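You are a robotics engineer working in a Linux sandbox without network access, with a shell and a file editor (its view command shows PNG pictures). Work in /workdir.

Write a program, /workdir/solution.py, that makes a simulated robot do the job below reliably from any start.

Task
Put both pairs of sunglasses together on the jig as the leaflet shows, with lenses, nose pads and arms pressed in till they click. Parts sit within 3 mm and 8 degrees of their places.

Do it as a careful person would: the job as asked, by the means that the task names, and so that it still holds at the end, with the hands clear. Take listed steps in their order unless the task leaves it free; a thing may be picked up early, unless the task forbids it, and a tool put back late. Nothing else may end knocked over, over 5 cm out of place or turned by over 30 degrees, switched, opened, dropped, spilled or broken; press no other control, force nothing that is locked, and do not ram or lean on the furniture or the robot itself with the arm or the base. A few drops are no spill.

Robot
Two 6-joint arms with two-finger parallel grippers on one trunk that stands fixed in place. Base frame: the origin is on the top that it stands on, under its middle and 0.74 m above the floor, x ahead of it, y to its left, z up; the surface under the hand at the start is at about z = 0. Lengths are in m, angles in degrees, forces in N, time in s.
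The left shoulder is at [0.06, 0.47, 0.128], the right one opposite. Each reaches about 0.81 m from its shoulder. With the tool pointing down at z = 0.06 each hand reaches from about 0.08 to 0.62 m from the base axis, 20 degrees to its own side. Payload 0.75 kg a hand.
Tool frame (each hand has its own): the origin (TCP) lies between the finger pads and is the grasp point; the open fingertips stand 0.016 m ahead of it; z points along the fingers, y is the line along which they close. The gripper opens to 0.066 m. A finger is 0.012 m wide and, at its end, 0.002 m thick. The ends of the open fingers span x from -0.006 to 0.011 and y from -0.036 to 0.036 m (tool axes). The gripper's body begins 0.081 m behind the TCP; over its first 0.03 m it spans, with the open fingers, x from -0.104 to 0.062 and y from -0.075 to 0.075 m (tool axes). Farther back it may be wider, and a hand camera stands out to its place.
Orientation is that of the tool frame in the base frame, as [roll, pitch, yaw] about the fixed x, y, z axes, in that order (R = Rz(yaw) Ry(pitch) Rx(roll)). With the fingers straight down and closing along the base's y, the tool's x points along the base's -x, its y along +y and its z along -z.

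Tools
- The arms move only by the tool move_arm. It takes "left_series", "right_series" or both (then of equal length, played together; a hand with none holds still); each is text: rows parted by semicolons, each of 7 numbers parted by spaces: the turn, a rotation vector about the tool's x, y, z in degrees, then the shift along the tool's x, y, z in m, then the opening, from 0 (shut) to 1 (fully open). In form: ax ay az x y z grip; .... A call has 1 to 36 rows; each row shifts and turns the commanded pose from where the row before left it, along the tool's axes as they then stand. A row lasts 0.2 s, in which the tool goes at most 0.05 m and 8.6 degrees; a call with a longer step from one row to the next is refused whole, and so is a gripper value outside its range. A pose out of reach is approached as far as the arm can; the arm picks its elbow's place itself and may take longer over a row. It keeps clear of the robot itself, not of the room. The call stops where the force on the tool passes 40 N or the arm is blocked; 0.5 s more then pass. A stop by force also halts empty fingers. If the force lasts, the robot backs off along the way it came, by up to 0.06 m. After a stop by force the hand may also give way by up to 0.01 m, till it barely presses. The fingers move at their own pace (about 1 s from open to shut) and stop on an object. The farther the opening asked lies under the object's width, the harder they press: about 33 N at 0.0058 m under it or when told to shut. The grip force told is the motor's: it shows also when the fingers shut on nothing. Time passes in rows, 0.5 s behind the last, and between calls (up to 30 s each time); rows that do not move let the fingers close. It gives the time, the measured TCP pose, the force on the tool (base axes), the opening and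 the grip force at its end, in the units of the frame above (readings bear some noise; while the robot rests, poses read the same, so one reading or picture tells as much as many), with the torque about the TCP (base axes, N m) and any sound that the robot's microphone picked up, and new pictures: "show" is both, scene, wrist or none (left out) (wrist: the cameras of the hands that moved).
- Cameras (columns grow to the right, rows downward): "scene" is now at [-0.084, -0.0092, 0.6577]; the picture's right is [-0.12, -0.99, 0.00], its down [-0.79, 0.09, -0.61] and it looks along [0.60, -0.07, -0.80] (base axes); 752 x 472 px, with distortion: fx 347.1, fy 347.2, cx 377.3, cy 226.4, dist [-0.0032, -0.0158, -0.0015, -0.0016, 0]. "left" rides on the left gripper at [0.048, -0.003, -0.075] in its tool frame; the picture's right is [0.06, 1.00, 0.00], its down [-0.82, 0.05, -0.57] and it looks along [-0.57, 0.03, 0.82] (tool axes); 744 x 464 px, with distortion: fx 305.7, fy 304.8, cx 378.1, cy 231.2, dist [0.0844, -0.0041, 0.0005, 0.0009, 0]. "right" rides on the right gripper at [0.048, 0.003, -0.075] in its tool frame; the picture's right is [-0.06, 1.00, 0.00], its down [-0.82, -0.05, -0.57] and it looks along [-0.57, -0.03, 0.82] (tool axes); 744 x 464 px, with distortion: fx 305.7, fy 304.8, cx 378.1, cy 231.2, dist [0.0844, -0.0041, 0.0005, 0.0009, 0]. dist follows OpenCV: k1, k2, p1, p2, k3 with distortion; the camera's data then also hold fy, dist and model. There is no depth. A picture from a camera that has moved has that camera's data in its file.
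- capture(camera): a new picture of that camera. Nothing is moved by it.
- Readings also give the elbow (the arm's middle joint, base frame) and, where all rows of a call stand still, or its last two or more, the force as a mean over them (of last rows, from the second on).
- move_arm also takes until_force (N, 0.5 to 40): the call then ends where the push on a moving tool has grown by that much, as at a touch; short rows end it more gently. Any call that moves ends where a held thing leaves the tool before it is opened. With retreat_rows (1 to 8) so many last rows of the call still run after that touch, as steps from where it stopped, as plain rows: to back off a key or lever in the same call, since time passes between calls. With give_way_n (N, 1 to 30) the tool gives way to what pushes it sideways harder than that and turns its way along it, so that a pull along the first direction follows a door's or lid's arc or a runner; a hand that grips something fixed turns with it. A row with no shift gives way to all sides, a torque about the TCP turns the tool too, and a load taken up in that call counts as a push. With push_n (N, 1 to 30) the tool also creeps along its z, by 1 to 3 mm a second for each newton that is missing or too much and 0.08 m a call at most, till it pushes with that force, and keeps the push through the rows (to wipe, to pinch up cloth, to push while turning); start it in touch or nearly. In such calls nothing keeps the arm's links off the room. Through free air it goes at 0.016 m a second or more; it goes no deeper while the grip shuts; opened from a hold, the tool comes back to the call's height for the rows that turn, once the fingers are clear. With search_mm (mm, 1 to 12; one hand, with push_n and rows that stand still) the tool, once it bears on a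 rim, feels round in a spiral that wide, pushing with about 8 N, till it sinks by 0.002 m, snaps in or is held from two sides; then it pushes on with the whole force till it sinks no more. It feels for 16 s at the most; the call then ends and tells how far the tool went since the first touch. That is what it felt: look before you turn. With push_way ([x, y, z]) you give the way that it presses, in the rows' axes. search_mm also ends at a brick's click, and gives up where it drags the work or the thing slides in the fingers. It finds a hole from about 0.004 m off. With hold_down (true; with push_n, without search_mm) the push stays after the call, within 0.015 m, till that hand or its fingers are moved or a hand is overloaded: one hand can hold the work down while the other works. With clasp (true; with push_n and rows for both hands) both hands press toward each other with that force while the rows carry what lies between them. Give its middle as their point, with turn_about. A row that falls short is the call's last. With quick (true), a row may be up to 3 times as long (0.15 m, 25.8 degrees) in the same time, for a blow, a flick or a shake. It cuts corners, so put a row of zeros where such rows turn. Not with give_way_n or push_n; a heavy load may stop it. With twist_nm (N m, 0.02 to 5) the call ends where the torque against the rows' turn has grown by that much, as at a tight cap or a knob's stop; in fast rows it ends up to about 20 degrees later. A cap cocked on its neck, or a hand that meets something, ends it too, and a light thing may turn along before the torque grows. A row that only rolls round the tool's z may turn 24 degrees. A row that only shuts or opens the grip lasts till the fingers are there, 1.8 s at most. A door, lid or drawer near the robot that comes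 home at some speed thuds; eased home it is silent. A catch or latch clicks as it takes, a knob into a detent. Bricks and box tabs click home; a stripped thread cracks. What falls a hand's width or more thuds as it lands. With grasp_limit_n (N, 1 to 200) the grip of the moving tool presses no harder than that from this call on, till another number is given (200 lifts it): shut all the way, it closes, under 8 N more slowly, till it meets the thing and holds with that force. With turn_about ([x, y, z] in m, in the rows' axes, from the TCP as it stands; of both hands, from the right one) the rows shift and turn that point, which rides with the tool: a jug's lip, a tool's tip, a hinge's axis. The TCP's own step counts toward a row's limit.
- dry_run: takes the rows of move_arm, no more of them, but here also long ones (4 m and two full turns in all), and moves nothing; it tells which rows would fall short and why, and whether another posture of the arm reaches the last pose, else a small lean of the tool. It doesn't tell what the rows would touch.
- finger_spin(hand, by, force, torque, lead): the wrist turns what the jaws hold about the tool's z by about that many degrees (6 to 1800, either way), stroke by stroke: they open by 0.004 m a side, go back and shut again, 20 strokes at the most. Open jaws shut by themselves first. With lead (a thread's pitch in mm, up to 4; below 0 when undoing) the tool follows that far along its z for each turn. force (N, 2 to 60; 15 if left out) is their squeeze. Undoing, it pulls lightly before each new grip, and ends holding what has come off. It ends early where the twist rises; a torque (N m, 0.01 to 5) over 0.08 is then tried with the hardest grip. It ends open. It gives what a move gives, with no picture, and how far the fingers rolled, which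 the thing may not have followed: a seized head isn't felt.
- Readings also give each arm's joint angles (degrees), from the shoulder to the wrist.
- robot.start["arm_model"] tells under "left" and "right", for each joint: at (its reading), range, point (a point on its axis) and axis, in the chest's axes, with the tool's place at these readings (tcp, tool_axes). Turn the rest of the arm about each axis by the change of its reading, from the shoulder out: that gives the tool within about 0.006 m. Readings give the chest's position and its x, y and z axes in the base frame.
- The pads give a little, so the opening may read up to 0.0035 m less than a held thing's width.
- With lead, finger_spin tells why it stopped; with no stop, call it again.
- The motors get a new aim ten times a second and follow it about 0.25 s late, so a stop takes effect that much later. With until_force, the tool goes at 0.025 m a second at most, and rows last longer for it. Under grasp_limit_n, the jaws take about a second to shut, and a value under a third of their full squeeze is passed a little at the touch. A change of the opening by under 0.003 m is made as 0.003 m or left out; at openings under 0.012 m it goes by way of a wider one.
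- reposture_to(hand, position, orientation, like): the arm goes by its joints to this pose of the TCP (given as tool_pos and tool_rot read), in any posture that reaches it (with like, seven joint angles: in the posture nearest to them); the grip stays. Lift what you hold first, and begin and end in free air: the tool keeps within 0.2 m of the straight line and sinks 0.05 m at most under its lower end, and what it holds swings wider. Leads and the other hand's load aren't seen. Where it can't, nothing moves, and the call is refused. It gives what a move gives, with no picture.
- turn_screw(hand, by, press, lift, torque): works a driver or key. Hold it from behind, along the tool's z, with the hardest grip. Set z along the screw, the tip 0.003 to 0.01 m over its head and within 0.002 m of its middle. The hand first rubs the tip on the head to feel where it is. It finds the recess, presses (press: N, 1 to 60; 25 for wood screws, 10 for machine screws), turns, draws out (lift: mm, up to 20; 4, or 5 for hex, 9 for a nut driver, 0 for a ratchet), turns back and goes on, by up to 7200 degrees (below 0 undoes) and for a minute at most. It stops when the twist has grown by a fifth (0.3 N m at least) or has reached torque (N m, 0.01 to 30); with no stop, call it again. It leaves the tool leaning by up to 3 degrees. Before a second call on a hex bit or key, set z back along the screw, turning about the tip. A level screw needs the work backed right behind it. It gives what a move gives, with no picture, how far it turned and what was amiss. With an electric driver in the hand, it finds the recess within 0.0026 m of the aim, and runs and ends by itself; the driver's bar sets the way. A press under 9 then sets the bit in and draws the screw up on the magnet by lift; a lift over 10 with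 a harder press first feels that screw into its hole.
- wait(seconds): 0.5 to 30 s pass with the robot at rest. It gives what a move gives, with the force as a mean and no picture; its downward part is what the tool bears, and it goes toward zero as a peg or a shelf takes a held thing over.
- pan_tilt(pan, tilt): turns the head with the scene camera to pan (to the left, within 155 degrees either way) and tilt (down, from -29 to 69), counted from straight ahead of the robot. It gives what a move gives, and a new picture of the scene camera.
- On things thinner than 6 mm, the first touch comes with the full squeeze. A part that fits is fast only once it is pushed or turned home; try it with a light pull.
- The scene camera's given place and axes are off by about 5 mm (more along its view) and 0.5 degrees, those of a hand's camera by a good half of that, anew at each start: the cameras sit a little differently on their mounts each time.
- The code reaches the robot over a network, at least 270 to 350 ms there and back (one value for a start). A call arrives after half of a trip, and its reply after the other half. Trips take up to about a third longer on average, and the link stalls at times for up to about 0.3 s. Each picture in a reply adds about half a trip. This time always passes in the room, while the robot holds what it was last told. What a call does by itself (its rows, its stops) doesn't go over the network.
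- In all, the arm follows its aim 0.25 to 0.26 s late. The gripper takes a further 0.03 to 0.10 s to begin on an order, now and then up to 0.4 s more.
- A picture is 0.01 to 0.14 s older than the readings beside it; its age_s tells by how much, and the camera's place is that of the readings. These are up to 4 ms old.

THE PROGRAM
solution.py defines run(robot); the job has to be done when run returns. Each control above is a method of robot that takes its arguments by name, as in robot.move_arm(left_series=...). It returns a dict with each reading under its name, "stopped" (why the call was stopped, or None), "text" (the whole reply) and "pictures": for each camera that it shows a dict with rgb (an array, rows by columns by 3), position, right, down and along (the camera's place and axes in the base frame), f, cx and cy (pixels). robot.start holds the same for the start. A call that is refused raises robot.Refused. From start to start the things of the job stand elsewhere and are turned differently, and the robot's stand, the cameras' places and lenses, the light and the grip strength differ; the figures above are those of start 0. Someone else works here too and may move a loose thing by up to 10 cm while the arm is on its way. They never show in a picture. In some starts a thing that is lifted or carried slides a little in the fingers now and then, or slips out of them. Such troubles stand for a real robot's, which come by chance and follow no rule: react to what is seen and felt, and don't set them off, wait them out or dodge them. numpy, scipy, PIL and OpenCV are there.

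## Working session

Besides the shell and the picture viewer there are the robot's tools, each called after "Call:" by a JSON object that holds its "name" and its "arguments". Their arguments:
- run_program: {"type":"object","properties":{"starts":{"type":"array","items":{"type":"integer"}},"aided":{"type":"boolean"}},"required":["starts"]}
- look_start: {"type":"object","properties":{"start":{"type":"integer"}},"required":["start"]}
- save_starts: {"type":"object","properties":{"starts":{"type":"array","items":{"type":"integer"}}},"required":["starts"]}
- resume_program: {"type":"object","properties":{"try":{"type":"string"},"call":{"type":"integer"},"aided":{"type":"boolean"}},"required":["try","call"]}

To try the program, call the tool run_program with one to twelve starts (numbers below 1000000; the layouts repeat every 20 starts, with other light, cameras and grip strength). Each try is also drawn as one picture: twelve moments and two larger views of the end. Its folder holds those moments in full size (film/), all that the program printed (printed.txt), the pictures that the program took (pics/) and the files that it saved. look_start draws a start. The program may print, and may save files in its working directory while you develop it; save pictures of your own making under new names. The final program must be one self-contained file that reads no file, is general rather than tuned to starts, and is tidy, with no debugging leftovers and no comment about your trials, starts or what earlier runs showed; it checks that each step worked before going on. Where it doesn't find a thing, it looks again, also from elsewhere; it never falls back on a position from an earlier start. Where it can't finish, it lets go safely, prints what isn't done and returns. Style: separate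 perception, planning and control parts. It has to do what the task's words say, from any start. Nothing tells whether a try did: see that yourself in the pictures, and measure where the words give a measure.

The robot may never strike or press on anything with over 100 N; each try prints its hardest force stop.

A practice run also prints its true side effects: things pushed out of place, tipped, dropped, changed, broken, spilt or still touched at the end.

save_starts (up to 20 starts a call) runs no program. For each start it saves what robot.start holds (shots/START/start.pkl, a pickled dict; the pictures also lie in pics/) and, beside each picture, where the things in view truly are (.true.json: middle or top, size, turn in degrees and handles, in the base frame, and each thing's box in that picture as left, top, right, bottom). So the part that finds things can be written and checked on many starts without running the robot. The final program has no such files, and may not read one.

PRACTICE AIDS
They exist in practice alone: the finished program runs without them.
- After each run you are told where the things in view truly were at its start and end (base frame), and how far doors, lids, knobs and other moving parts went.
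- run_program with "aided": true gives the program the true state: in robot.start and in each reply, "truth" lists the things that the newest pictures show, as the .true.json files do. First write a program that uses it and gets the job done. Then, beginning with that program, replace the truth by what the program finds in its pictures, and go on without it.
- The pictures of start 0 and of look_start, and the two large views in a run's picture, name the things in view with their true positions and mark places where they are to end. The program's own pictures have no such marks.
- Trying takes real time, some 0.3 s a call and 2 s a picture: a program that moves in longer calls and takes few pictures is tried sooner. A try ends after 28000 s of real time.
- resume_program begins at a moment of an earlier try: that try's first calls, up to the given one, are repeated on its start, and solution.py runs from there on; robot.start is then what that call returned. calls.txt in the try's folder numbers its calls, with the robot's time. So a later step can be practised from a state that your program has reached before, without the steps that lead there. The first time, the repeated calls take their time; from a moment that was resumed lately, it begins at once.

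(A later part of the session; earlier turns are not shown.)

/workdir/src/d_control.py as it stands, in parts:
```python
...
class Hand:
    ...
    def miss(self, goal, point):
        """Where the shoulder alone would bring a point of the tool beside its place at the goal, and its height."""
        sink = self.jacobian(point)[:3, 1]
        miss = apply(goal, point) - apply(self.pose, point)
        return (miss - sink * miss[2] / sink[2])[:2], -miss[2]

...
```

```bash
cd /workdir && python - <<'E'
import glob,re,numpy as np
np.set_printoptions(precision=1,suppress=True,linewidth=170)
num=lambda s:np.array([float(x) for x in re.findall(r'-?[\d.]+(?:e-?\d+)?',s)])
from collections import defaultdict
OFF=defaultdict(list);P=defaultdict(list)
for d in sorted(glob.glob('runs/04[04]*/dev.txt')):
    kind=None;ps=[]
    for l in open(d):
        if l.startswith('=='): kind=l.split()[2]
        elif l.startswith('   miss'): miss=num(l)
        elif l.startswith('   off ') and 'seen' not in l: OFF[kind].append((d[14:17],miss[:2],num(l)))
        if l.startswith('   push'): ps.append(num(l))
        elif ps and not l.startswith('!!'):
            ps=np.array(ps);P[kind].append((ps[-1,0],np.linalg.norm(ps[-1,1:4]-ps[0,1:4]),np.linalg.norm(ps[-1,1:3]-ps[0,1:3])));ps=[]
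for k in OFF:
    print(k,' '.join('%s(%.1f %.1f %.1f)'%(r,*o) for r,m,o in OFF[k]))
for k in P: print(k,' '.join('%d:%.0f/%.0f'%p for p in P[k]))
E
```

```text
nose 102(0.2 0.8 3.6) 102(0.1 1.3 1.4) 103(0.1 0.6 1.7) 104(-0.7 -0.3 1.8) 106(-0.3 0.6 1.7) 106(-0.2 -0.4 3.7) 106(-0.1 -0.5 1.6) 108(0.1 -0.1 1.3) 109(-1.1 -0.8 1.6) 111(0.2 0.6 1.2) 114(-0.5 0.1 2.0) 102(0.5 0.4 1.7) 102(0.1 -0.7 2.1) 103(0.6 0.2 1.4) 104(0.1 0.6 1.8) 104(0.1 -0.9 1.5) 108(-0.2 0.8 1.5) 109(-0.7 1.0 3.9) 109(-0.7 0.2 3.5) 109(-0.7 -0.5 3.9) 109(1.0 1.0 1.3) 111(-0.4 -0.0 1.1) 114(-0.3 -0.5 1.1) 114(-0.1 0.1 1.9)
arm 102(-0.8 0.4 2.3) 102(-1.1 1.4 1.2) 104(-0.6 -0.1 6.4) 104(-0.2 0.5 0.7) 104(-1.0 -1.2 7.4) 104(-0.6 0.7 1.5) 106(-0.0 0.9 6.3) 106(-0.8 0.3 6.7) 106(-0.2 0.5 6.7) 106(2.2 -2.6 1.7) 106(-0.7 1.9 2.0) 106(-0.5 -1.0 1.7) 106(-1.1 -1.1 3.2) 108(0.2 -0.6 1.7) 108(-0.2 -0.7 6.7) 108(-0.1 -1.2 0.9) 111(0.0 -0.5 6.1) 111(0.8 0.3 6.0) 111(-0.4 -0.0 5.8) 111(1.2 0.2 5.8) 111(-0.3 0.3 5.9) 111(1.7 1.0 1.1) 111(1.1 -0.7 6.7) 111(1.2 0.4 6.2) 111(0.8 -0.1 7.0) 111(0.0 1.4 2.2) 111(2.4 0.6 5.5) 111(0.5 -0.3 6.4) 111(3.2 1.5 6.4) 111(0.3 0.9 1.9) 111(-0.8 0.9 1.9) 114(-0.3 -0.4 0.7) 114(-0.6 1.1 3.1) 102(1.2 0.3 3.0) 103(-0.8 -0.0 2.0) 103(-0.3 0.4 0.9) 104(-0.5 -0.7 3.0) 104(-0.0 -1.1 1.7) 108(-0.4 -1.6 7.2) 108(-0.9 0.4 3.0) 108(-1.4 1.1 1.3) 109(-0.4 0.8 2.9) 109(-0.1 0.2 6.2) 109(0.4 0.8 1.2) 111(-0.3 1.0 2.0) 111(-0.8 0.0 1.8) 114(-0.2 -0.0 2.2) 114(0.1 0.8 2.8)
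lens 20:2/1 20:2/0 20:1/0 16:2/1 20:2/0 20:1/0 24:2/0 20:1/1 20:1/0 24:2/0 20:2/1 20:2/0 20:1/0 20:2/0 20:2/1 20:2/0 20:2/0 20:2/0 20:2/1 20:2/0 20:1/0 16:2/0 24:2/1 20:1/0 20:1/0 20:1/0 24:1/0 20:1/1 20:2/1 20:1/0 20:2/1 20:2/0 20:1/0 20:1/0 24:2/1 28:1/0 24:2/1 20:2/1 28:3/2 20:2/0 20:1/0
nose 16:1/0 12:1/0 16:1/0 16:2/2 16:1/0 16:2/1 16:2/1 16:1/1 16:2/1 16:2/0 16:1/0 16:1/0 16:1/1 12:1/1 16:1/0 5:0/0 5:0/0 5:1/1 16:1/1 16:1/0 16:1/0 16:2/1
arm 16:3/2 16:1/0 16:1/1 12:1/0 16:1/0 16:2/1 12:1/1 16:2/0 16:1/1 16:1/1 16:2/1 32:2/2 32:22/13 32:2/1 12:2/2 12:3/1 32:24/21 16:1/1 12:1/1 16:2/1 12:1/0 5:0/0 16:3/1 16:2/1 16:1/1 5:0/0 12:1/1 12:2/0 16:2/0 12:1/1 16:3/0
```

```bash
cd /workdir && ls && wc -l src/*.py && cat src/a_geometry.py src/b_shapes.py
```

```text
ba.py
ba_board.py
ba_jig.py
board.pkl
board2.pkl
body.py
bun.py
clear.py
col.py
ed.py
fing.pkl
fing.py
fing2.py
geo.py
hyst.npy
jig.pkl
kin.py
lay.pkl
lib0.py
lib1.py
mk.sh
mock.py
mont.py
off.py
par.pkl
par2.pkl
pics
plot.py
rep.py
restfit.py
runs
sec.sh
shots
solution.py
src
src_v1
src_v2
src_v3
src_v4
src_v5
src_v6
start0
t.py
t2.py
t3.py
tab.py
tr.py
w.py
w1.py
zoom.py
   93 src/a_geometry.py
  266 src/b_shapes.py
  217 src/c_perception.py
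  263 src/d_control.py
   12 src/dev.py
   40 src/devrun.py
  162 src/e_planning.py
   12 src/exp.py
  519 src/f_job.py
 1584 total
"""Puts two pairs of sunglasses together on the jig, in the leaflet's order.

Lengths are in mm and angles in degrees, except in the calls to the robot. A pose is a 4 x 4 matrix.
The parts of this file: geometry, shapes, perception, control, planning, the job.
"""
import itertools
import re

import cv2
import numpy as np
from scipy.spatial import ConvexHull
from scipy.spatial.transform import Rotation

# ======================================================================================================
# Geometry
# ======================================================================================================

UP = np.array([0.0, 0.0, 1.0])


def pose(axes=np.eye(3), place=(0, 0, 0)):
    matrix = np.eye(4)
    matrix[:3, :3], matrix[:3, 3] = axes, place
    return matrix


def shift(x=0.0, y=0.0, z=0.0):
    return pose(place=(x, y, z))


def turn(x=0.0, y=0.0, z=0.0):
    """The turn by a rotation vector."""
    return pose(Rotation.from_rotvec([x, y, z], degrees=True).as_matrix())


def step(six):
    """The pose that six numbers stand for: a shift, then a rotation vector."""
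    return shift(*six[:3]) @ turn(*six[3:])


def six(matrix):
    return np.r_[matrix[:3, 3], Rotation.from_matrix(matrix[:3, :3]).as_rotvec(degrees=True)]


def inv(matrix):
    return pose(matrix[:3, :3].T, -matrix[:3, :3].T @ matrix[:3, 3])


def apply(matrix, points):
    return np.asarray(points, float) @ matrix[:3, :3].T + matrix[:3, 3]


def unit(vectors):
    return vectors / np.maximum(np.linalg.norm(vectors, axis=-1, keepdims=True), 1e-12)


def gap(start, end):
    """The shift and the turn, in the outer frame's axes, that lead from one pose to another."""
    return six(pose(end[:3, :3] @ start[:3, :3].T, end[:3, 3] - start[:3, 3]))


def moved(start, by):
    """A pose shifted, and turned about its own origin, in the outer frame's axes."""
    return pose(turn(*by[3:])[:3, :3] @ start[:3, :3], start[:3, 3] + by[:3])


def distance(one, other):
    return np.linalg.norm(one[:3, 3] - other[:3, 3])


def heading(matrix):
    return np.degrees(np.arctan2(matrix[1, 0], matrix[0, 0]))


def tilt(matrix):
    return np.degrees(np.arccos(np.clip(matrix[2, 2], -1, 1)))


def fingers_down(yaw=0.0, pitch=0.0):
    """The tool pointing down, its camera facing along yaw; pitch leans the fingertips that way."""
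    return turn(z=yaw) @ turn(y=180 - pitch)


def backed(tool, way):
    """The tool drawn back along its fingers."""
    return tool @ shift(z=-way)


def facing(tool):
    """The yaw of a tool that points down."""
    return np.degrees(np.arctan2(-tool[0, 1], tool[1, 1]))


# ======================================================================================================
# Shapes: what the things look like. In each frame x points away from the robot, y left and z up.
# ======================================================================================================

HOLLOW = -1.0
COLOURS = {                 # the hue and how far it may differ, the least and the most saturation
    "tortoiseshell": (28, 18, 0.5, 1.0), "green": (130, 45, 0.15, 1.0), "orange": (32, 15, 0.62, 1.0),
    "coral": (5, 18, 0.4, 1.0), "blue": (220, 35, 0.15, 1.0), "white": (0, 180, 0.0, 0.33)}


class Shape:
    """Points on a thing's edges, and the upright prisms that can hide them."""

    def __init__(self):
        self.points, self.along, self.side_a, self.side_b, self.rounding = (np.zeros((0, 3)) for _ in range(5))
        self.prisms = []

    def edge(self, *values):
        """Adds points, the edge's direction, the normals of its two faces and its radius (below 0: a hollow edge)."""
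        for name, value in zip(("points", "along", "side_a", "side_b", "rounding"), values):
            setattr(self, name, np.vstack([getattr(self, name), np.broadcast_to(value, values[0].shape)]))

    def line(self, start, end, side_a, side_b, spacing=2.0, rounding=0.0):
        start, end = np.array(start, float), np.array(end, float)
        count = max(3, int(np.linalg.norm(end - start) / spacing))
        share = (np.arange(count)[:, None] + 1.0) / (count + 1)
        self.edge(start + share * (end - start), unit(end - start), side_a, side_b, rounding)

    def circle(self, x, y, z, radius, facing=1, outer=1, rounding=0.0, count=56):
        angle = (np.arange(count) + 0.5) * 2 * np.pi / count
        out = np.c_[np.cos(angle), np.sin(angle), 0 * angle]
        self.edge([x, y, z] + radius * out, np.cross(UP, out), outer * out, facing * UP, rounding)

    def outline(self, corners, z, facing=1, outer=1, spacing=2.0, rounding=0.0):
        """Level edges between corners that run counterclockwise."""
        for start, end in zip(corners[:-1], corners[1:]):
            out = np.cross(unit(np.r_[np.subtract(end, start), 0]), UP)
            self.line((*start, z), (*end, z), outer * out, facing * UP, spacing, rounding)

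    def box(self, x, y, half_x, half_y, low, high, spacing=2.0, rounding=0.0, stands=True):
        corners = rectangle(x, y, half_x, half_y)
        self.outline(corners, high, spacing=spacing, rounding=rounding)
        self.outline(corners, low, 1 if stands else -1, spacing=spacing, rounding=HOLLOW if stands else rounding)
        for cx, cy in corners[:4]:
            self.line((cx, cy, low), (cx, cy, high), [np.sign(cx - x), 0, 0], [0, np.sign(cy - y), 0], spacing, rounding)
        self.block(x, y, half_x, half_y, low, high)

    def block(self, x, y, half_x, half_y, low, high):
        self.prisms.append(("block", np.array([x, y, low]), high - low, half_x, half_y))

    def ring(self, x, y, inner, outer, low, high):
        self.prisms.append(("ring", np.array([x, y, low]), high - low, inner, outer))

    def add(self, other, place=(0, 0, 0)):
        self.edge(other.points + place, other.along, other.side_a, other.side_b, other.rounding)
        return self.behind(other, place)

    def behind(self, other, place):
        """Lets another shape hide this one."""
        self.prisms += [(kind, foot + place, *size) for kind, foot, *size in other.prisms]
        return self

    def contour(self, eye):
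        """Where the edges seem to lie from this place, which on a rounded one depends on the line of sight."""
        sight, both = unit(eye - self.points), self.side_a + self.side_b
        grazing = unit(np.cross(self.along, sight))
        grazing *= np.sign((grazing * both).sum(1))[:, None]
        in_full_view = np.minimum((sight * self.side_a).sum(1), (sight * self.side_b).sum(1)) > 0
        return self.points + np.maximum(self.rounding, 0) * (np.where(in_full_view[:, None], unit(both), grazing) - both)

    def seen_from(self, eye):
        """Which edge points show clearly from this place."""
        sight = unit(eye - self.points)
        a, b = (sight * self.side_a).sum(1), (sight * self.side_b).sum(1)
        less, more = np.minimum(a, b), np.maximum(a, b)
        seen = np.where(self.rounding[:, 0] < 0, less > 0.15, (more > 0.01) & ((less <= 0.01) | (less > 0.3)))
        rise = np.where(np.abs(sight[:, 2]) < 1e-3, 1e-3, sight[:, 2])
        for kind, foot, height, u, v in self.prisms:
            levels = foot[2] + np.linspace(0.1, height - 0.1, int(np.clip(height / 1.5, 3, 12)))
            reach = (levels[:, None] - self.points[:, 2]) / rise
            x = self.points[:, 0] + reach * sight[:, 0] - foot[0]
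            y = self.points[:, 1] + reach * sight[:, 1] - foot[1]
            if kind == "ring":
                inside = (x * x + y * y < (v - 0.2) ** 2) & (np.hypot(x, y) > u + 0.2)
            else:
                inside = (np.abs(x) < u - 0.2) & (np.abs(y) < v - 0.2)
            seen &= ~(inside & (reach > 0.3)).any(0)
        return seen

    def tops(self):
        """Points that show the thing's colour from above."""
        angle = np.arange(12) * np.pi / 6
        round_about = np.c_[np.cos(angle), np.sin(angle), 0 * angle]
        return np.vstack([foot + height * UP + (kind == "ring") * (u + v) / 2 * round_about
                          for kind, foot, height, u, v in self.prisms])

    def hulls(self):
        """Corner points of convex bodies that together cover the thing."""
        angle = np.arange(16) * np.pi / 8
        bodies = []
        for kind, foot, height, u, v in self.prisms:
            base = v * np.c_[np.cos(angle), np.sin(angle)] if kind == "ring" else rectangle(0, 0, u, v)
            bodies.append(foot + [(x, y, z) for x, y in base for z in (0, height)])
        return bodies


def rectangle(x, y, half_x, half_y):
    return [(x + i * half_x, y + j * half_y) for i, j in ((-1, -1), (1, -1), (1, 1), (-1, 1), (-1, -1))]


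RIM_Y, RIM_RADIUS, RIM_HEIGHT, LEDGE = 33.5, 27.52, 5.4, 2.5
SOCKET_X, SOCKET_Y, SOCKET_TOP = 13.05, 65.55, 10.55
PEG_X, BRIDGE_TOP = 11.0, 4.9
LENS_RADIUS, LENS_HEIGHT = 22.87, 3.0
PAD_HALF_WIDTH, PAD_HEIGHT = 8.55, 9.7
ARM_HALF_WIDTH, TENON = 2.5, 7.0
NEST_Y, NEST_Z, RACK_TOP = 85.0, 30.0, 43.5


def socket_shape():
    """The origin is where the tip of an arm's tenon is to be."""
    shape = Shape()
    shape.box(0, 0, 6.3, 4.82, TENON - SOCKET_TOP, TENON, 1.3, 0.27, stands=False)
    shape.outline(rectangle(0, 0, 3.56, 2.06), TENON + 0.01, outer=-1, spacing=1.1)
    return shape


def front_shape():
    """The origin lies between the rims' middles, at their underside."""
    shape = Shape()
    for side in (-1, 1):
        y = side * RIM_Y
        shape.circle(0, y, RIM_HEIGHT, RIM_RADIUS, rounding=0.25)
        shape.circle(0, y, 0, RIM_RADIUS, facing=-1, rounding=0.6)
        shape.circle(0, y, RIM_HEIGHT, 24.37, outer=-1)
        shape.circle(0, y, LEDGE + 0.1, 20.92, outer=-1)
        shape.ring(0, y, 24.37, RIM_RADIUS, 0, RIM_HEIGHT)
        shape.ring(0, y, 20.92, RIM_RADIUS, 0, LEDGE + 0.1)
        shape.add(socket_shape(), (SOCKET_X, side * SOCKET_Y, SOCKET_TOP - TENON))
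        shape.block(SOCKET_X, side * 61, 6.25, 3, 0, RIM_HEIGHT)
    shape.outline([(15.7, -8), (15.7, 8)], BRIDGE_TOP, spacing=1.5, rounding=0.25)
    shape.outline([(6.6, 6), (6.6, -6)], BRIDGE_TOP, spacing=1.5, rounding=0.25)
    shape.block(PEG_X, 0, 4.5, 12, 0, BRIDGE_TOP)
    return shape


def lens_shape():
    """The origin is the middle of the underside."""
    shape = Shape()
    shape.circle(0, 0, LENS_HEIGHT, LENS_RADIUS, rounding=1.08, count=80)
    shape.circle(0, 0, 0, LENS_RADIUS, facing=-1, rounding=1.08, count=80)
    shape.ring(0, 0, -1, LENS_RADIUS - 0.3, 0, LENS_HEIGHT)
    return shape


def pad_shape():
    """The origin is the middle of the body's underside; the legs point toward the robot."""
    shape, w, top, toward = Shape(), PAD_HALF_WIDTH, PAD_HEIGHT, [-1, 0, 0]
    shape.outline([(-15.9, -w), (4.7, -w), (4.7, w), (-15.9, w)], top, spacing=0.9, rounding=0.4)
    shape.line((-4.7, -2.8, 0), (-4.7, 2.8, 0), toward, -UP, 0.9, 0.4)
    shape.block(0, 0, 4.6, w - 0.1, 0.3, top - 0.4)
    for side in (-1, 1):
        shape.line((-4.7, side * 2.9, top), (-15.9, side * 5.7, top - 0.2), [-0.24, -0.97 * side, 0], UP, 0.9, 0.4)
        shape.line((-15.9, side * 5.7, 1.1), (-15.9, side * w, 1.1), toward, -UP, 0.7, 0.4)
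        for y, out in ((5.7, -1), (w, 1)):
            shape.line((-15.9, side * y, 1.1), (-15.9, side * y, top), toward, [0, side * out, 0], 1.6, 0.4)
        shape.block(-10.2, side * 7.1, 5.6, 1.35, 1.5, top - 0.6)
    return shape


def arm_shape():
    """The origin is the tip of the tenon; the hook leans toward the robot."""
    shape, flat = Shape(), np.array([1, 0, 1])
    near = np.array([(-4.6, 2.65, TENON), (-3.3, 2.35, 95), (-10.8, 2.33, 115), (-27.5, 2.33, 138.4)])
    far = np.array([(4.6, 2.65, TENON), (3.3, 2.35, 95), (-3.2, 2.33, 115), (-18.5, 2.33, 139)])
    for corners, facing in ((near, -1), (far, 1)):
        for low, high in zip(corners[:-1], corners[1:]):
            out = facing * unit(np.cross([0, 1, 0], (high - low) * flat))
            for side in (-1, 1):
                shape.line(low * [1, side, 1], high * [1, side, 1], out, [0, side, 0], 2.2, 0.2)
        shape.line(corners[0] * [1, -0.8, 1], corners[0] * [1, 0.8, 1], [facing, 0, 0], -UP, 0.25, 0.2)
        shape.line(corners[-1] * [1, -1, 1], corners[-1], out, UP, 0.5, 0.2)
    for notch in near[1:3]:
        shape.line(notch * [1, -0.7, 1], notch * [1, 0.7, 1], [-1, 0, 0], [-1, 0, 0], 0.2, HOLLOW)
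    for side in (-1, 1):
        shape.line(near[-1] * [1, side, 1], far[-1] * [1, side, 1], UP, [0, side, 0], 1.3, 0.2)
        shape.line((-3.3, side * 1.8, 0.8), (-3.3, side * 1.8, 5.2), [-1, 0, 0], [0, side, 0], 0.7)
    shape.line((-3.3, -1.4, 0.8), (-3.3, 1.4, 0.8), [-1, 0, 0], -UP, 0.25)
    shape.block(0, 0, 3.3, ARM_HALF_WIDTH, TENON + 0.5, 95)
    shape.block(0, 0, 3.2, 1.7, 1.0, TENON + 0.5)
    return shape


def board_shape():
    """The origin is on the table under the board's middle."""
    shape = Shape()
    shape.box(0, 0, 85, 85, 0, 9.7, 4.1, 2.1)
    shape.box(65.2, 0, 12, 59.9, 9.7, RACK_TOP, 3.3, 0.3)
    for side in (-1, 1):
        shape.block(-55, side * RIM_Y, 16, 18, 9.7, 20)
    return shape


def jig_shape():
    """The origin is on the table under the jig's middle."""
    shape = Shape()
    shape.box(0, 0, 50, 170, 0, 18.2, 4.3, 2.5)
    for nest in (-NEST_Y, NEST_Y):
        for side in (-1, 1):
            y = nest + side * RIM_Y
            shape.circle(0, y, NEST_Z, 24.5)
            shape.circle(0, y, NEST_Z + 1.8, 19.9)
            shape.circle(0, y, 18.2, 24.5, rounding=HOLLOW)
            shape.ring(0, y, -1, 24.5, 18.2, NEST_Z)
            shape.ring(0, y, -1, 19.9, NEST_Z, NEST_Z + 1.8)
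            shape.box(SOCKET_X, nest + side * SOCKET_Y, 5.75, 4.5, 18.2, NEST_Z - 0.1, rounding=0.2)
        shape.ring(-10, nest, -1, 4.5, 18.2, 35)
    return shape


TIP_Z = 15.5          # the fingertips, ahead of the TCP
TIP_X = 4.0           # the middle of their ends
TIPS = np.array([TIP_X, 0, TIP_Z])
PINCH = TIPS - [0, 0, 3]
TIP_FAR, TIP_NEAR = np.array([-1.0, -0.2, 15.1]), np.array([8.95, 0.1, 15.95])
FAR_EDGE, NEAR_EDGE = np.array([-0.366, 0.102, -1.0]), np.array([0.196, 0.454, -1.0])


def tips_at(x, y, z, yaw=0.0, pitch=0.0):
    """The tool's pose with its fingertips at this place."""
    return shift(x, y, z) @ fingers_down(yaw, pitch) @ shift(*-TIPS)


def finger_outlines(opening):
    """Each finger's outline as its own camera sees it, in the tool frame, from the far root to the near one."""
    bend = TIP_NEAR + 36 * NEAR_EDGE
    line = np.array([TIP_FAR + 62 * FAR_EDGE, TIP_FAR, TIP_NEAR, bend, bend + [0, 90, 0]]) + [0, opening / 2, 0]
    return line, line * [1, -1, 1]


def fingers_shape(opening):
    shape = Shape()
    for root, far, near, bend, _ in finger_outlines(opening):
        for start, end, spacing in ((far, far + 0.6 * (root - far), 2.5), (far, near, 1), (near, bend, 2.5)):
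            shape.line(start, end, [0.6, 0, -0.8], [-0.6, 0, 0.8], spacing)
    return shape


def finger_bodies(opening):
    """Convex bodies that together cover the fingers in their camera's picture."""
    return [body for root, far, near, bend, beyond in finger_outlines(opening)
            for body in (np.array([root, far, near, bend]), np.array([root, bend, beyond, root + beyond - bend]))]


def hand_boxes(opening):
    """Boxes that cover the hand, as rows of lowest and highest x, y and z in the tool frame."""
    boxes = [(-25, 25, -75, 75, -125, -81), (-104, -55, -25, 25, -140, -96), (-60, -25, -20, 20, -140, -110),
             (25, 62, -13, 13, -88, -60), (-30, 30, -30, 30, -220, -110)]
    for up in range(6, 97, 6):
        far, near = TIP_FAR + up * FAR_EDGE, TIP_NEAR + up * NEAR_EDGE
        for side in (-1, 1):
            ys = sorted(side * (opening / 2 + np.array([0, min(near[1] + 2, 21)])))
            boxes.append((max(far[0], -24), min(near[0], 24), *ys, TIP_Z - up, TIP_Z - up + 6))
    return np.array(boxes, float)
```

```bash
cd /workdir && cat src/c_perception.py
```

```text
# ======================================================================================================
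# Perception: poses of known shapes from single pictures
# ======================================================================================================

class Picture:
    """A picture with its lens, the camera's pose and what is known to stand in its way."""

    def __init__(self, data):
        self.rgb = np.asarray(data["rgb"])
        self.smooth = cv2.GaussianBlur(self.rgb.astype(np.float32), (0, 0), 0.7)
        self.focal = np.array([data["f"], data.get("fy", data["f"])], float)
        self.centre = np.array([data["cx"], data["cy"]], float)
        self.dist = np.array(data.get("dist", np.zeros(5)), float)
        axes = Rotation.from_matrix(np.array([data["right"], data["down"], data["along"]], float).T)
        self.pose = pose(axes.as_matrix(), 1000 * np.array(data["position"], float))
        self.size = np.array(self.rgb.shape[1::-1])
        self.blinds = []
        self.directions = edge_directions(self.smooth)

    def pixels(self, points):
        """Where points of the camera's frame show."""
        depth = np.maximum(points[..., 2], 1.0)
        x, y = np.clip(points[..., 0] / depth, -2, 2), np.clip(points[..., 1] / depth, -2, 2)
        k1, k2, p1, p2, k3 = self.dist
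        r = x * x + y * y
        scale = 1 + r * (k1 + r * (k2 + r * k3))
        return self.centre + self.focal * np.stack([x * scale + 2 * p1 * x * y + p2 * (r + 2 * x * x),
                                                    y * scale + p1 * (r + 2 * y * y) + 2 * p2 * x * y], -1)

    def blind(self, corners):
        """Leaves out what lies in line with a convex body, given by its corners in the camera's frame."""
        self.blinds.append(ConvexHull(corners[:, :2] / np.maximum(corners[:, 2:], 5.0)).equations)

    def clear(self, points, margin=4.0):
        """Which points of the camera's frame show in the picture, away from its border and its blinds."""
        pixels = self.pixels(points)
        clear = (points[..., 2] > 15) & ((pixels > margin + 2) & (pixels < self.size - margin - 3)).all(-1)
        flat = points[..., :2] / np.maximum(points[..., 2:], 1.0)
        for sides in self.blinds:
            clear &= (flat @ sides[:, :2].T + sides[:, 2]).max(-1) > margin / self.focal[0]
        return clear

    def colours(self, pixels):
        pixels = pixels.astype(np.float32)
        return cv2.remap(self.smooth, pixels[..., 0], pixels[..., 1], cv2.INTER_CUBIC, None, cv2.BORDER_REPLICATE)

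    def shows(self, colour, points):
        """Whether these points of the base frame have this colour, on the whole."""
        points = apply(inv(self.pose), points)
        pixels = self.pixels(points[self.clear(points, 0)])
        if not len(pixels):
            return False
        mean = np.median(self.colours(pixels[None]), axis=1, keepdims=True)
        hue, saturation, _ = cv2.cvtColor(mean, cv2.COLOR_RGB2HSV)[0, 0]
        wanted, within, least, most = COLOURS[colour]
        return abs((hue - wanted + 180) % 360 - 180) <= within and least <= saturation <= most

    def from_above(self, xs, ys, z):
        """The picture laid on a level grid, and which of its cells it shows."""
        points = apply(inv(self.pose), np.stack([*np.meshgrid(xs, ys), np.full((len(ys), len(xs)), z)], -1))
        return self.colours(self.pixels(points)), self.clear(points)


def edge_directions(colours, blur=1.3):
    """The edges' directions as complex numbers of twice their angle, near 1 in size on a clear edge."""
    soft = cv2.GaussianBlur(colours, (0, 0), blur)
    slope = (cv2.Sobel(soft, -1, 1, 0) + 1j * cv2.Sobel(soft, -1, 0, 1)) / 8
    slope = np.take_along_axis(slope, np.abs(slope).argmax(2)[..., None], 2)[..., 0]
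    return slope * slope / (np.abs(slope) ** 2 + 4)


def edge_pixels(picture, points, along, in_camera):
    """Where edge points show, and the edges' normals there."""
    pixels = picture.pixels(apply(in_camera, points))
    run = unit(picture.pixels(apply(in_camera, points + 0.1 * along)) - pixels)
    return pixels, np.stack([run[..., 1], -run[..., 0]], -1)


def visible(picture, shape, in_camera):
    eye = inv(in_camera)[:3, 3]
    seen = shape.seen_from(eye) & picture.clear(apply(in_camera, shape.points))
    return shape.contour(eye)[seen], shape.along[seen]


def nearest_edges(picture, pixels, normals, reach):
    """How far along its normal the likeliest edge lies from each pixel, and how much that counts (0 to 1)."""
    steps = np.arange(-reach - 1, reach + 1.01, 0.25)
    line = pixels[:, None] + steps[None, :, None] * normals[:, None]
    aside = normals[:, None, ::-1] * [-1, 1]
    profile = sum(picture.colours(line + k * aside) for k in (-1, 0, 1)) / 3
    slope, steps = np.linalg.norm(profile[:, 4:] - profile[:, :-4], axis=2), steps[2:-2]
    peak = (slope[:, 1:-1] >= slope[:, :-2]) & (slope[:, 1:-1] > slope[:, 2:])
    merit = slope[:, 1:-1] * peak * np.exp(-0.5 * (steps[1:-1] / (0.8 * reach)) ** 2)
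    best, rows = merit.argmax(1) + 1, np.arange(len(pixels))
    before, top, after = slope[rows, best - 1], slope[rows, best], slope[rows, best + 1]
    offset = steps[best] + 0.125 * (before - after) / np.minimum(before - 2 * top + after, -1e-6)
    weight = np.where((merit.max(1) > 0) & (top > 3), np.minimum(top / 15, 1), 0)
    return np.where(weight > 0, offset, 0), weight


class Fit:
    """A shape's pose in the base frame, with the share and the number of its edge points that were found."""

    def __init__(self, where, share=0.0, count=0):
        self.pose, self.share, self.count = step(six(where)), share, count      # made rigid, or rounding errors grow


def refine(picture, shape, guess, spread, reaches=(6, 4, 3, 2, 2)):
    """Lays the shape's edges on the picture's. The guess is good to spread: six numbers in its own axes."""
    start = in_camera = inv(picture.pose) @ guess
    trust = (0.5 / np.array(spread, float)) ** 2
    for reach in reaches:
        points, along = visible(picture, shape, in_camera)
        if len(points) < 8:
            return Fit(guess)
        pixels, normals = edge_pixels(picture, points, along, in_camera)
        offset, weight = nearest_edges(picture, pixels, normals, reach)
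        found = pixels + offset[:, None] * normals
        for _ in range(4):
            seen = apply(in_camera, points)
            miss = ((picture.pixels(seen) - found) * normals).sum(1)
            pull = np.c_[normals, -(normals * seen[:, :2]).sum(1) / seen[:, 2]] * picture.focal[0] / seen[:, 2:]
            pull = pull @ in_camera[:3, :3]
            slope = np.c_[pull, np.radians(np.cross(points, pull))]
            counts = weight ** 2 / (1 + (miss / (reach / 5)) ** 2)
            change = np.linalg.solve(slope.T @ (slope * counts[:, None]) + np.diag(trust),
                                     slope.T @ (counts * miss) + trust * six(inv(start) @ in_camera))
            in_camera = in_camera @ step(-change)
    hits = (np.abs(miss) < 0.9) & (weight > 0)
    return Fit(picture.pose @ in_camera, np.average(hits, weights=seen[:, 2] ** -2), int(hits.sum()))


def search(picture, shape, guess, changes, sweep, keep=4):
    """The few best poses among changes of the guess, each also swept across the picture by so many pixels."""
    in_camera = inv(picture.pose) @ guess
    points, along = visible(picture, shape, in_camera)
    if len(points) < 8:
        return [guess]
    points, along = points[::1 + len(points) // 300], along[::1 + len(points) // 300]
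    slopes = np.pad(picture.directions, sweep + 1)
    offsets = np.arange(-sweep, sweep + 1, 2)
    results = []
    for change in changes:
        pixels, normals = edge_pixels(picture, points, along, in_camera @ change)
        columns, rows = (np.clip(np.round(pixels), 0, picture.size - 1).astype(int) + sweep + 1).T
        wanted = (normals[:, 0] - 1j * normals[:, 1]) ** 2
        score = (slopes[rows + offsets[:, None, None], columns + offsets[None, :, None]] @ wanted).real
        row, column = np.unravel_index(score.argmax(), score.shape)
        middle = apply(in_camera @ change, points).mean(0)
        across = np.array([offsets[column], offsets[row]]) * middle[2] / picture.focal
        results.append((score.max(), picture.pose @ shift(*across) @ in_camera @ change))
    return [where for _, where in sorted(results, key=lambda result: -result[0])[:keep]]


def best_of(fits):
    return max(fits, key=lambda fit: fit.count * fit.share)


def locate(picture, shape, guess, doubt, lean=3.0):
    """The pose of a thing that lies within about doubt mm of the guess, and leans as it does within so many degrees."""
    eye = inv(guess) @ picture.pose
    rolls, depths = np.linspace(-1, 1, 5) * min(doubt / 3, 5), np.linspace(-1, 1, 7) * min(doubt, 12)
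    changes = [eye @ shift(z=depth) @ turn(z=roll) @ inv(eye) for depth in depths for roll in rolls]
    spread = [doubt] * 3 + [min(doubt / 4, lean)] * 2 + [min(doubt / 4, 3)]
    fits = [refine(picture, shape, start, spread, (8, 6, 4, 3, 2, 2))
            for start in search(picture, shape, guess, changes, 2 * int(1.5 * doubt + 2), 6)]
    fits.append(refine(picture, shape, guess, spread))
    return best_of([Fit(guess)] + [fit for fit in fits if distance(fit.pose, guess) < 2 * doubt + 8])


def in_fingers(picture, shape, tool, held, spread):
    """A held part's fit near where it was gripped, and the best one if it has slid down or swung since."""
    pinch = apply(inv(held), PINCH)
    shape, gripped = Shape().add(shape, -pinch), tool @ held @ shift(*pinch)
    axis, down = held[1, :3], -gripped[2, :3]
    changes = [shift(*way * down) @ turn(*swing * axis) for way in range(-2, 11) for swing in range(-24, 25, 2)]
    loose = np.add(spread, np.r_[0.3 + np.abs(down), np.abs(axis)])
    fits = (refine(picture, shape, gripped, spread),
            best_of([refine(picture, shape, start, loose) for start in search(picture, shape, gripped, changes, 2)]))
    return [Fit(fit.pose @ shift(*-pinch), fit.share, fit.count) for fit in fits]


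def scan(picture, shape, middle, reach, yaws, keep=6, cell=2.0):
    """The likeliest poses of a thing that lies level, with its origin within reach (x, y) of the middle."""
    tops = (shape.side_b[:, 2] > 0.99) & (shape.rounding[:, 0] >= 0) & shape.seen_from(1e4 * UP)
    points, normals = shape.points[tops], shape.side_a[tops]
    half = int(np.hypot(*points[:, :2].T).max() / cell) + 2
    xs, ys = (middle[k] + cell * np.arange(-(n := int(reach[k] / cell) + half), n + 1) for k in (0, 1))
    scores = np.zeros((len(yaws), len(ys), len(xs)), np.float32)
    for level in np.unique(np.round(points[:, 2] / 5)):
        chosen = np.round(points[:, 2] / 5) == level
        colours, shown = picture.from_above(xs, ys, middle[2] + points[chosen, 2].mean())
        directions = edge_directions(colours) * shown
        for score, yaw in zip(scores, yaws):
            columns, rows = np.round(apply(turn(z=yaw), points[chosen])[:, :2].T / cell).astype(int) + half
            wanted = np.zeros((2 * half + 1,) * 2, np.complex64)
            wanted[rows, columns] = (apply(turn(z=yaw), normals[chosen]) @ [1, 1j, 0]) ** 2
            score += sum(cv2.filter2D(np.float32(part(directions)), -1, np.float32(part(wanted)))
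                         for part in (np.real, np.imag))
    scores, poses = scores[:, half:-half, half:-half], []
    for _ in range(keep):
        k, row, column = np.unravel_index(scores.argmax(), scores.shape)
        poses.append(shift(xs[column + half], ys[row + half], middle[2]) @ turn(z=yaws[k]))
        scores[max(k - 2, 0):k + 3, max(row - 6, 0):row + 7, max(column - 6, 0):column + 7] = -np.inf
    return poses


def camera_mount(picture, tool, opening):
    """The hand camera's pose in the tool frame, from where the fingers show, and how well they fit."""
    shape = fingers_shape(opening)
    changes = [shift(*(depth * (inv(tool) @ picture.pose)[:3, 2])) for depth in range(-15, 16, 3)]
    fits = [refine(picture, shape, start, [9, 9, 9, 0.3, 0.3, 0.3])
            for start in search(picture, shape, tool, changes, 36)]
    best = max(fits, key=lambda fit: fit.count)
    return inv(best.pose) @ picture.pose, best.share
```

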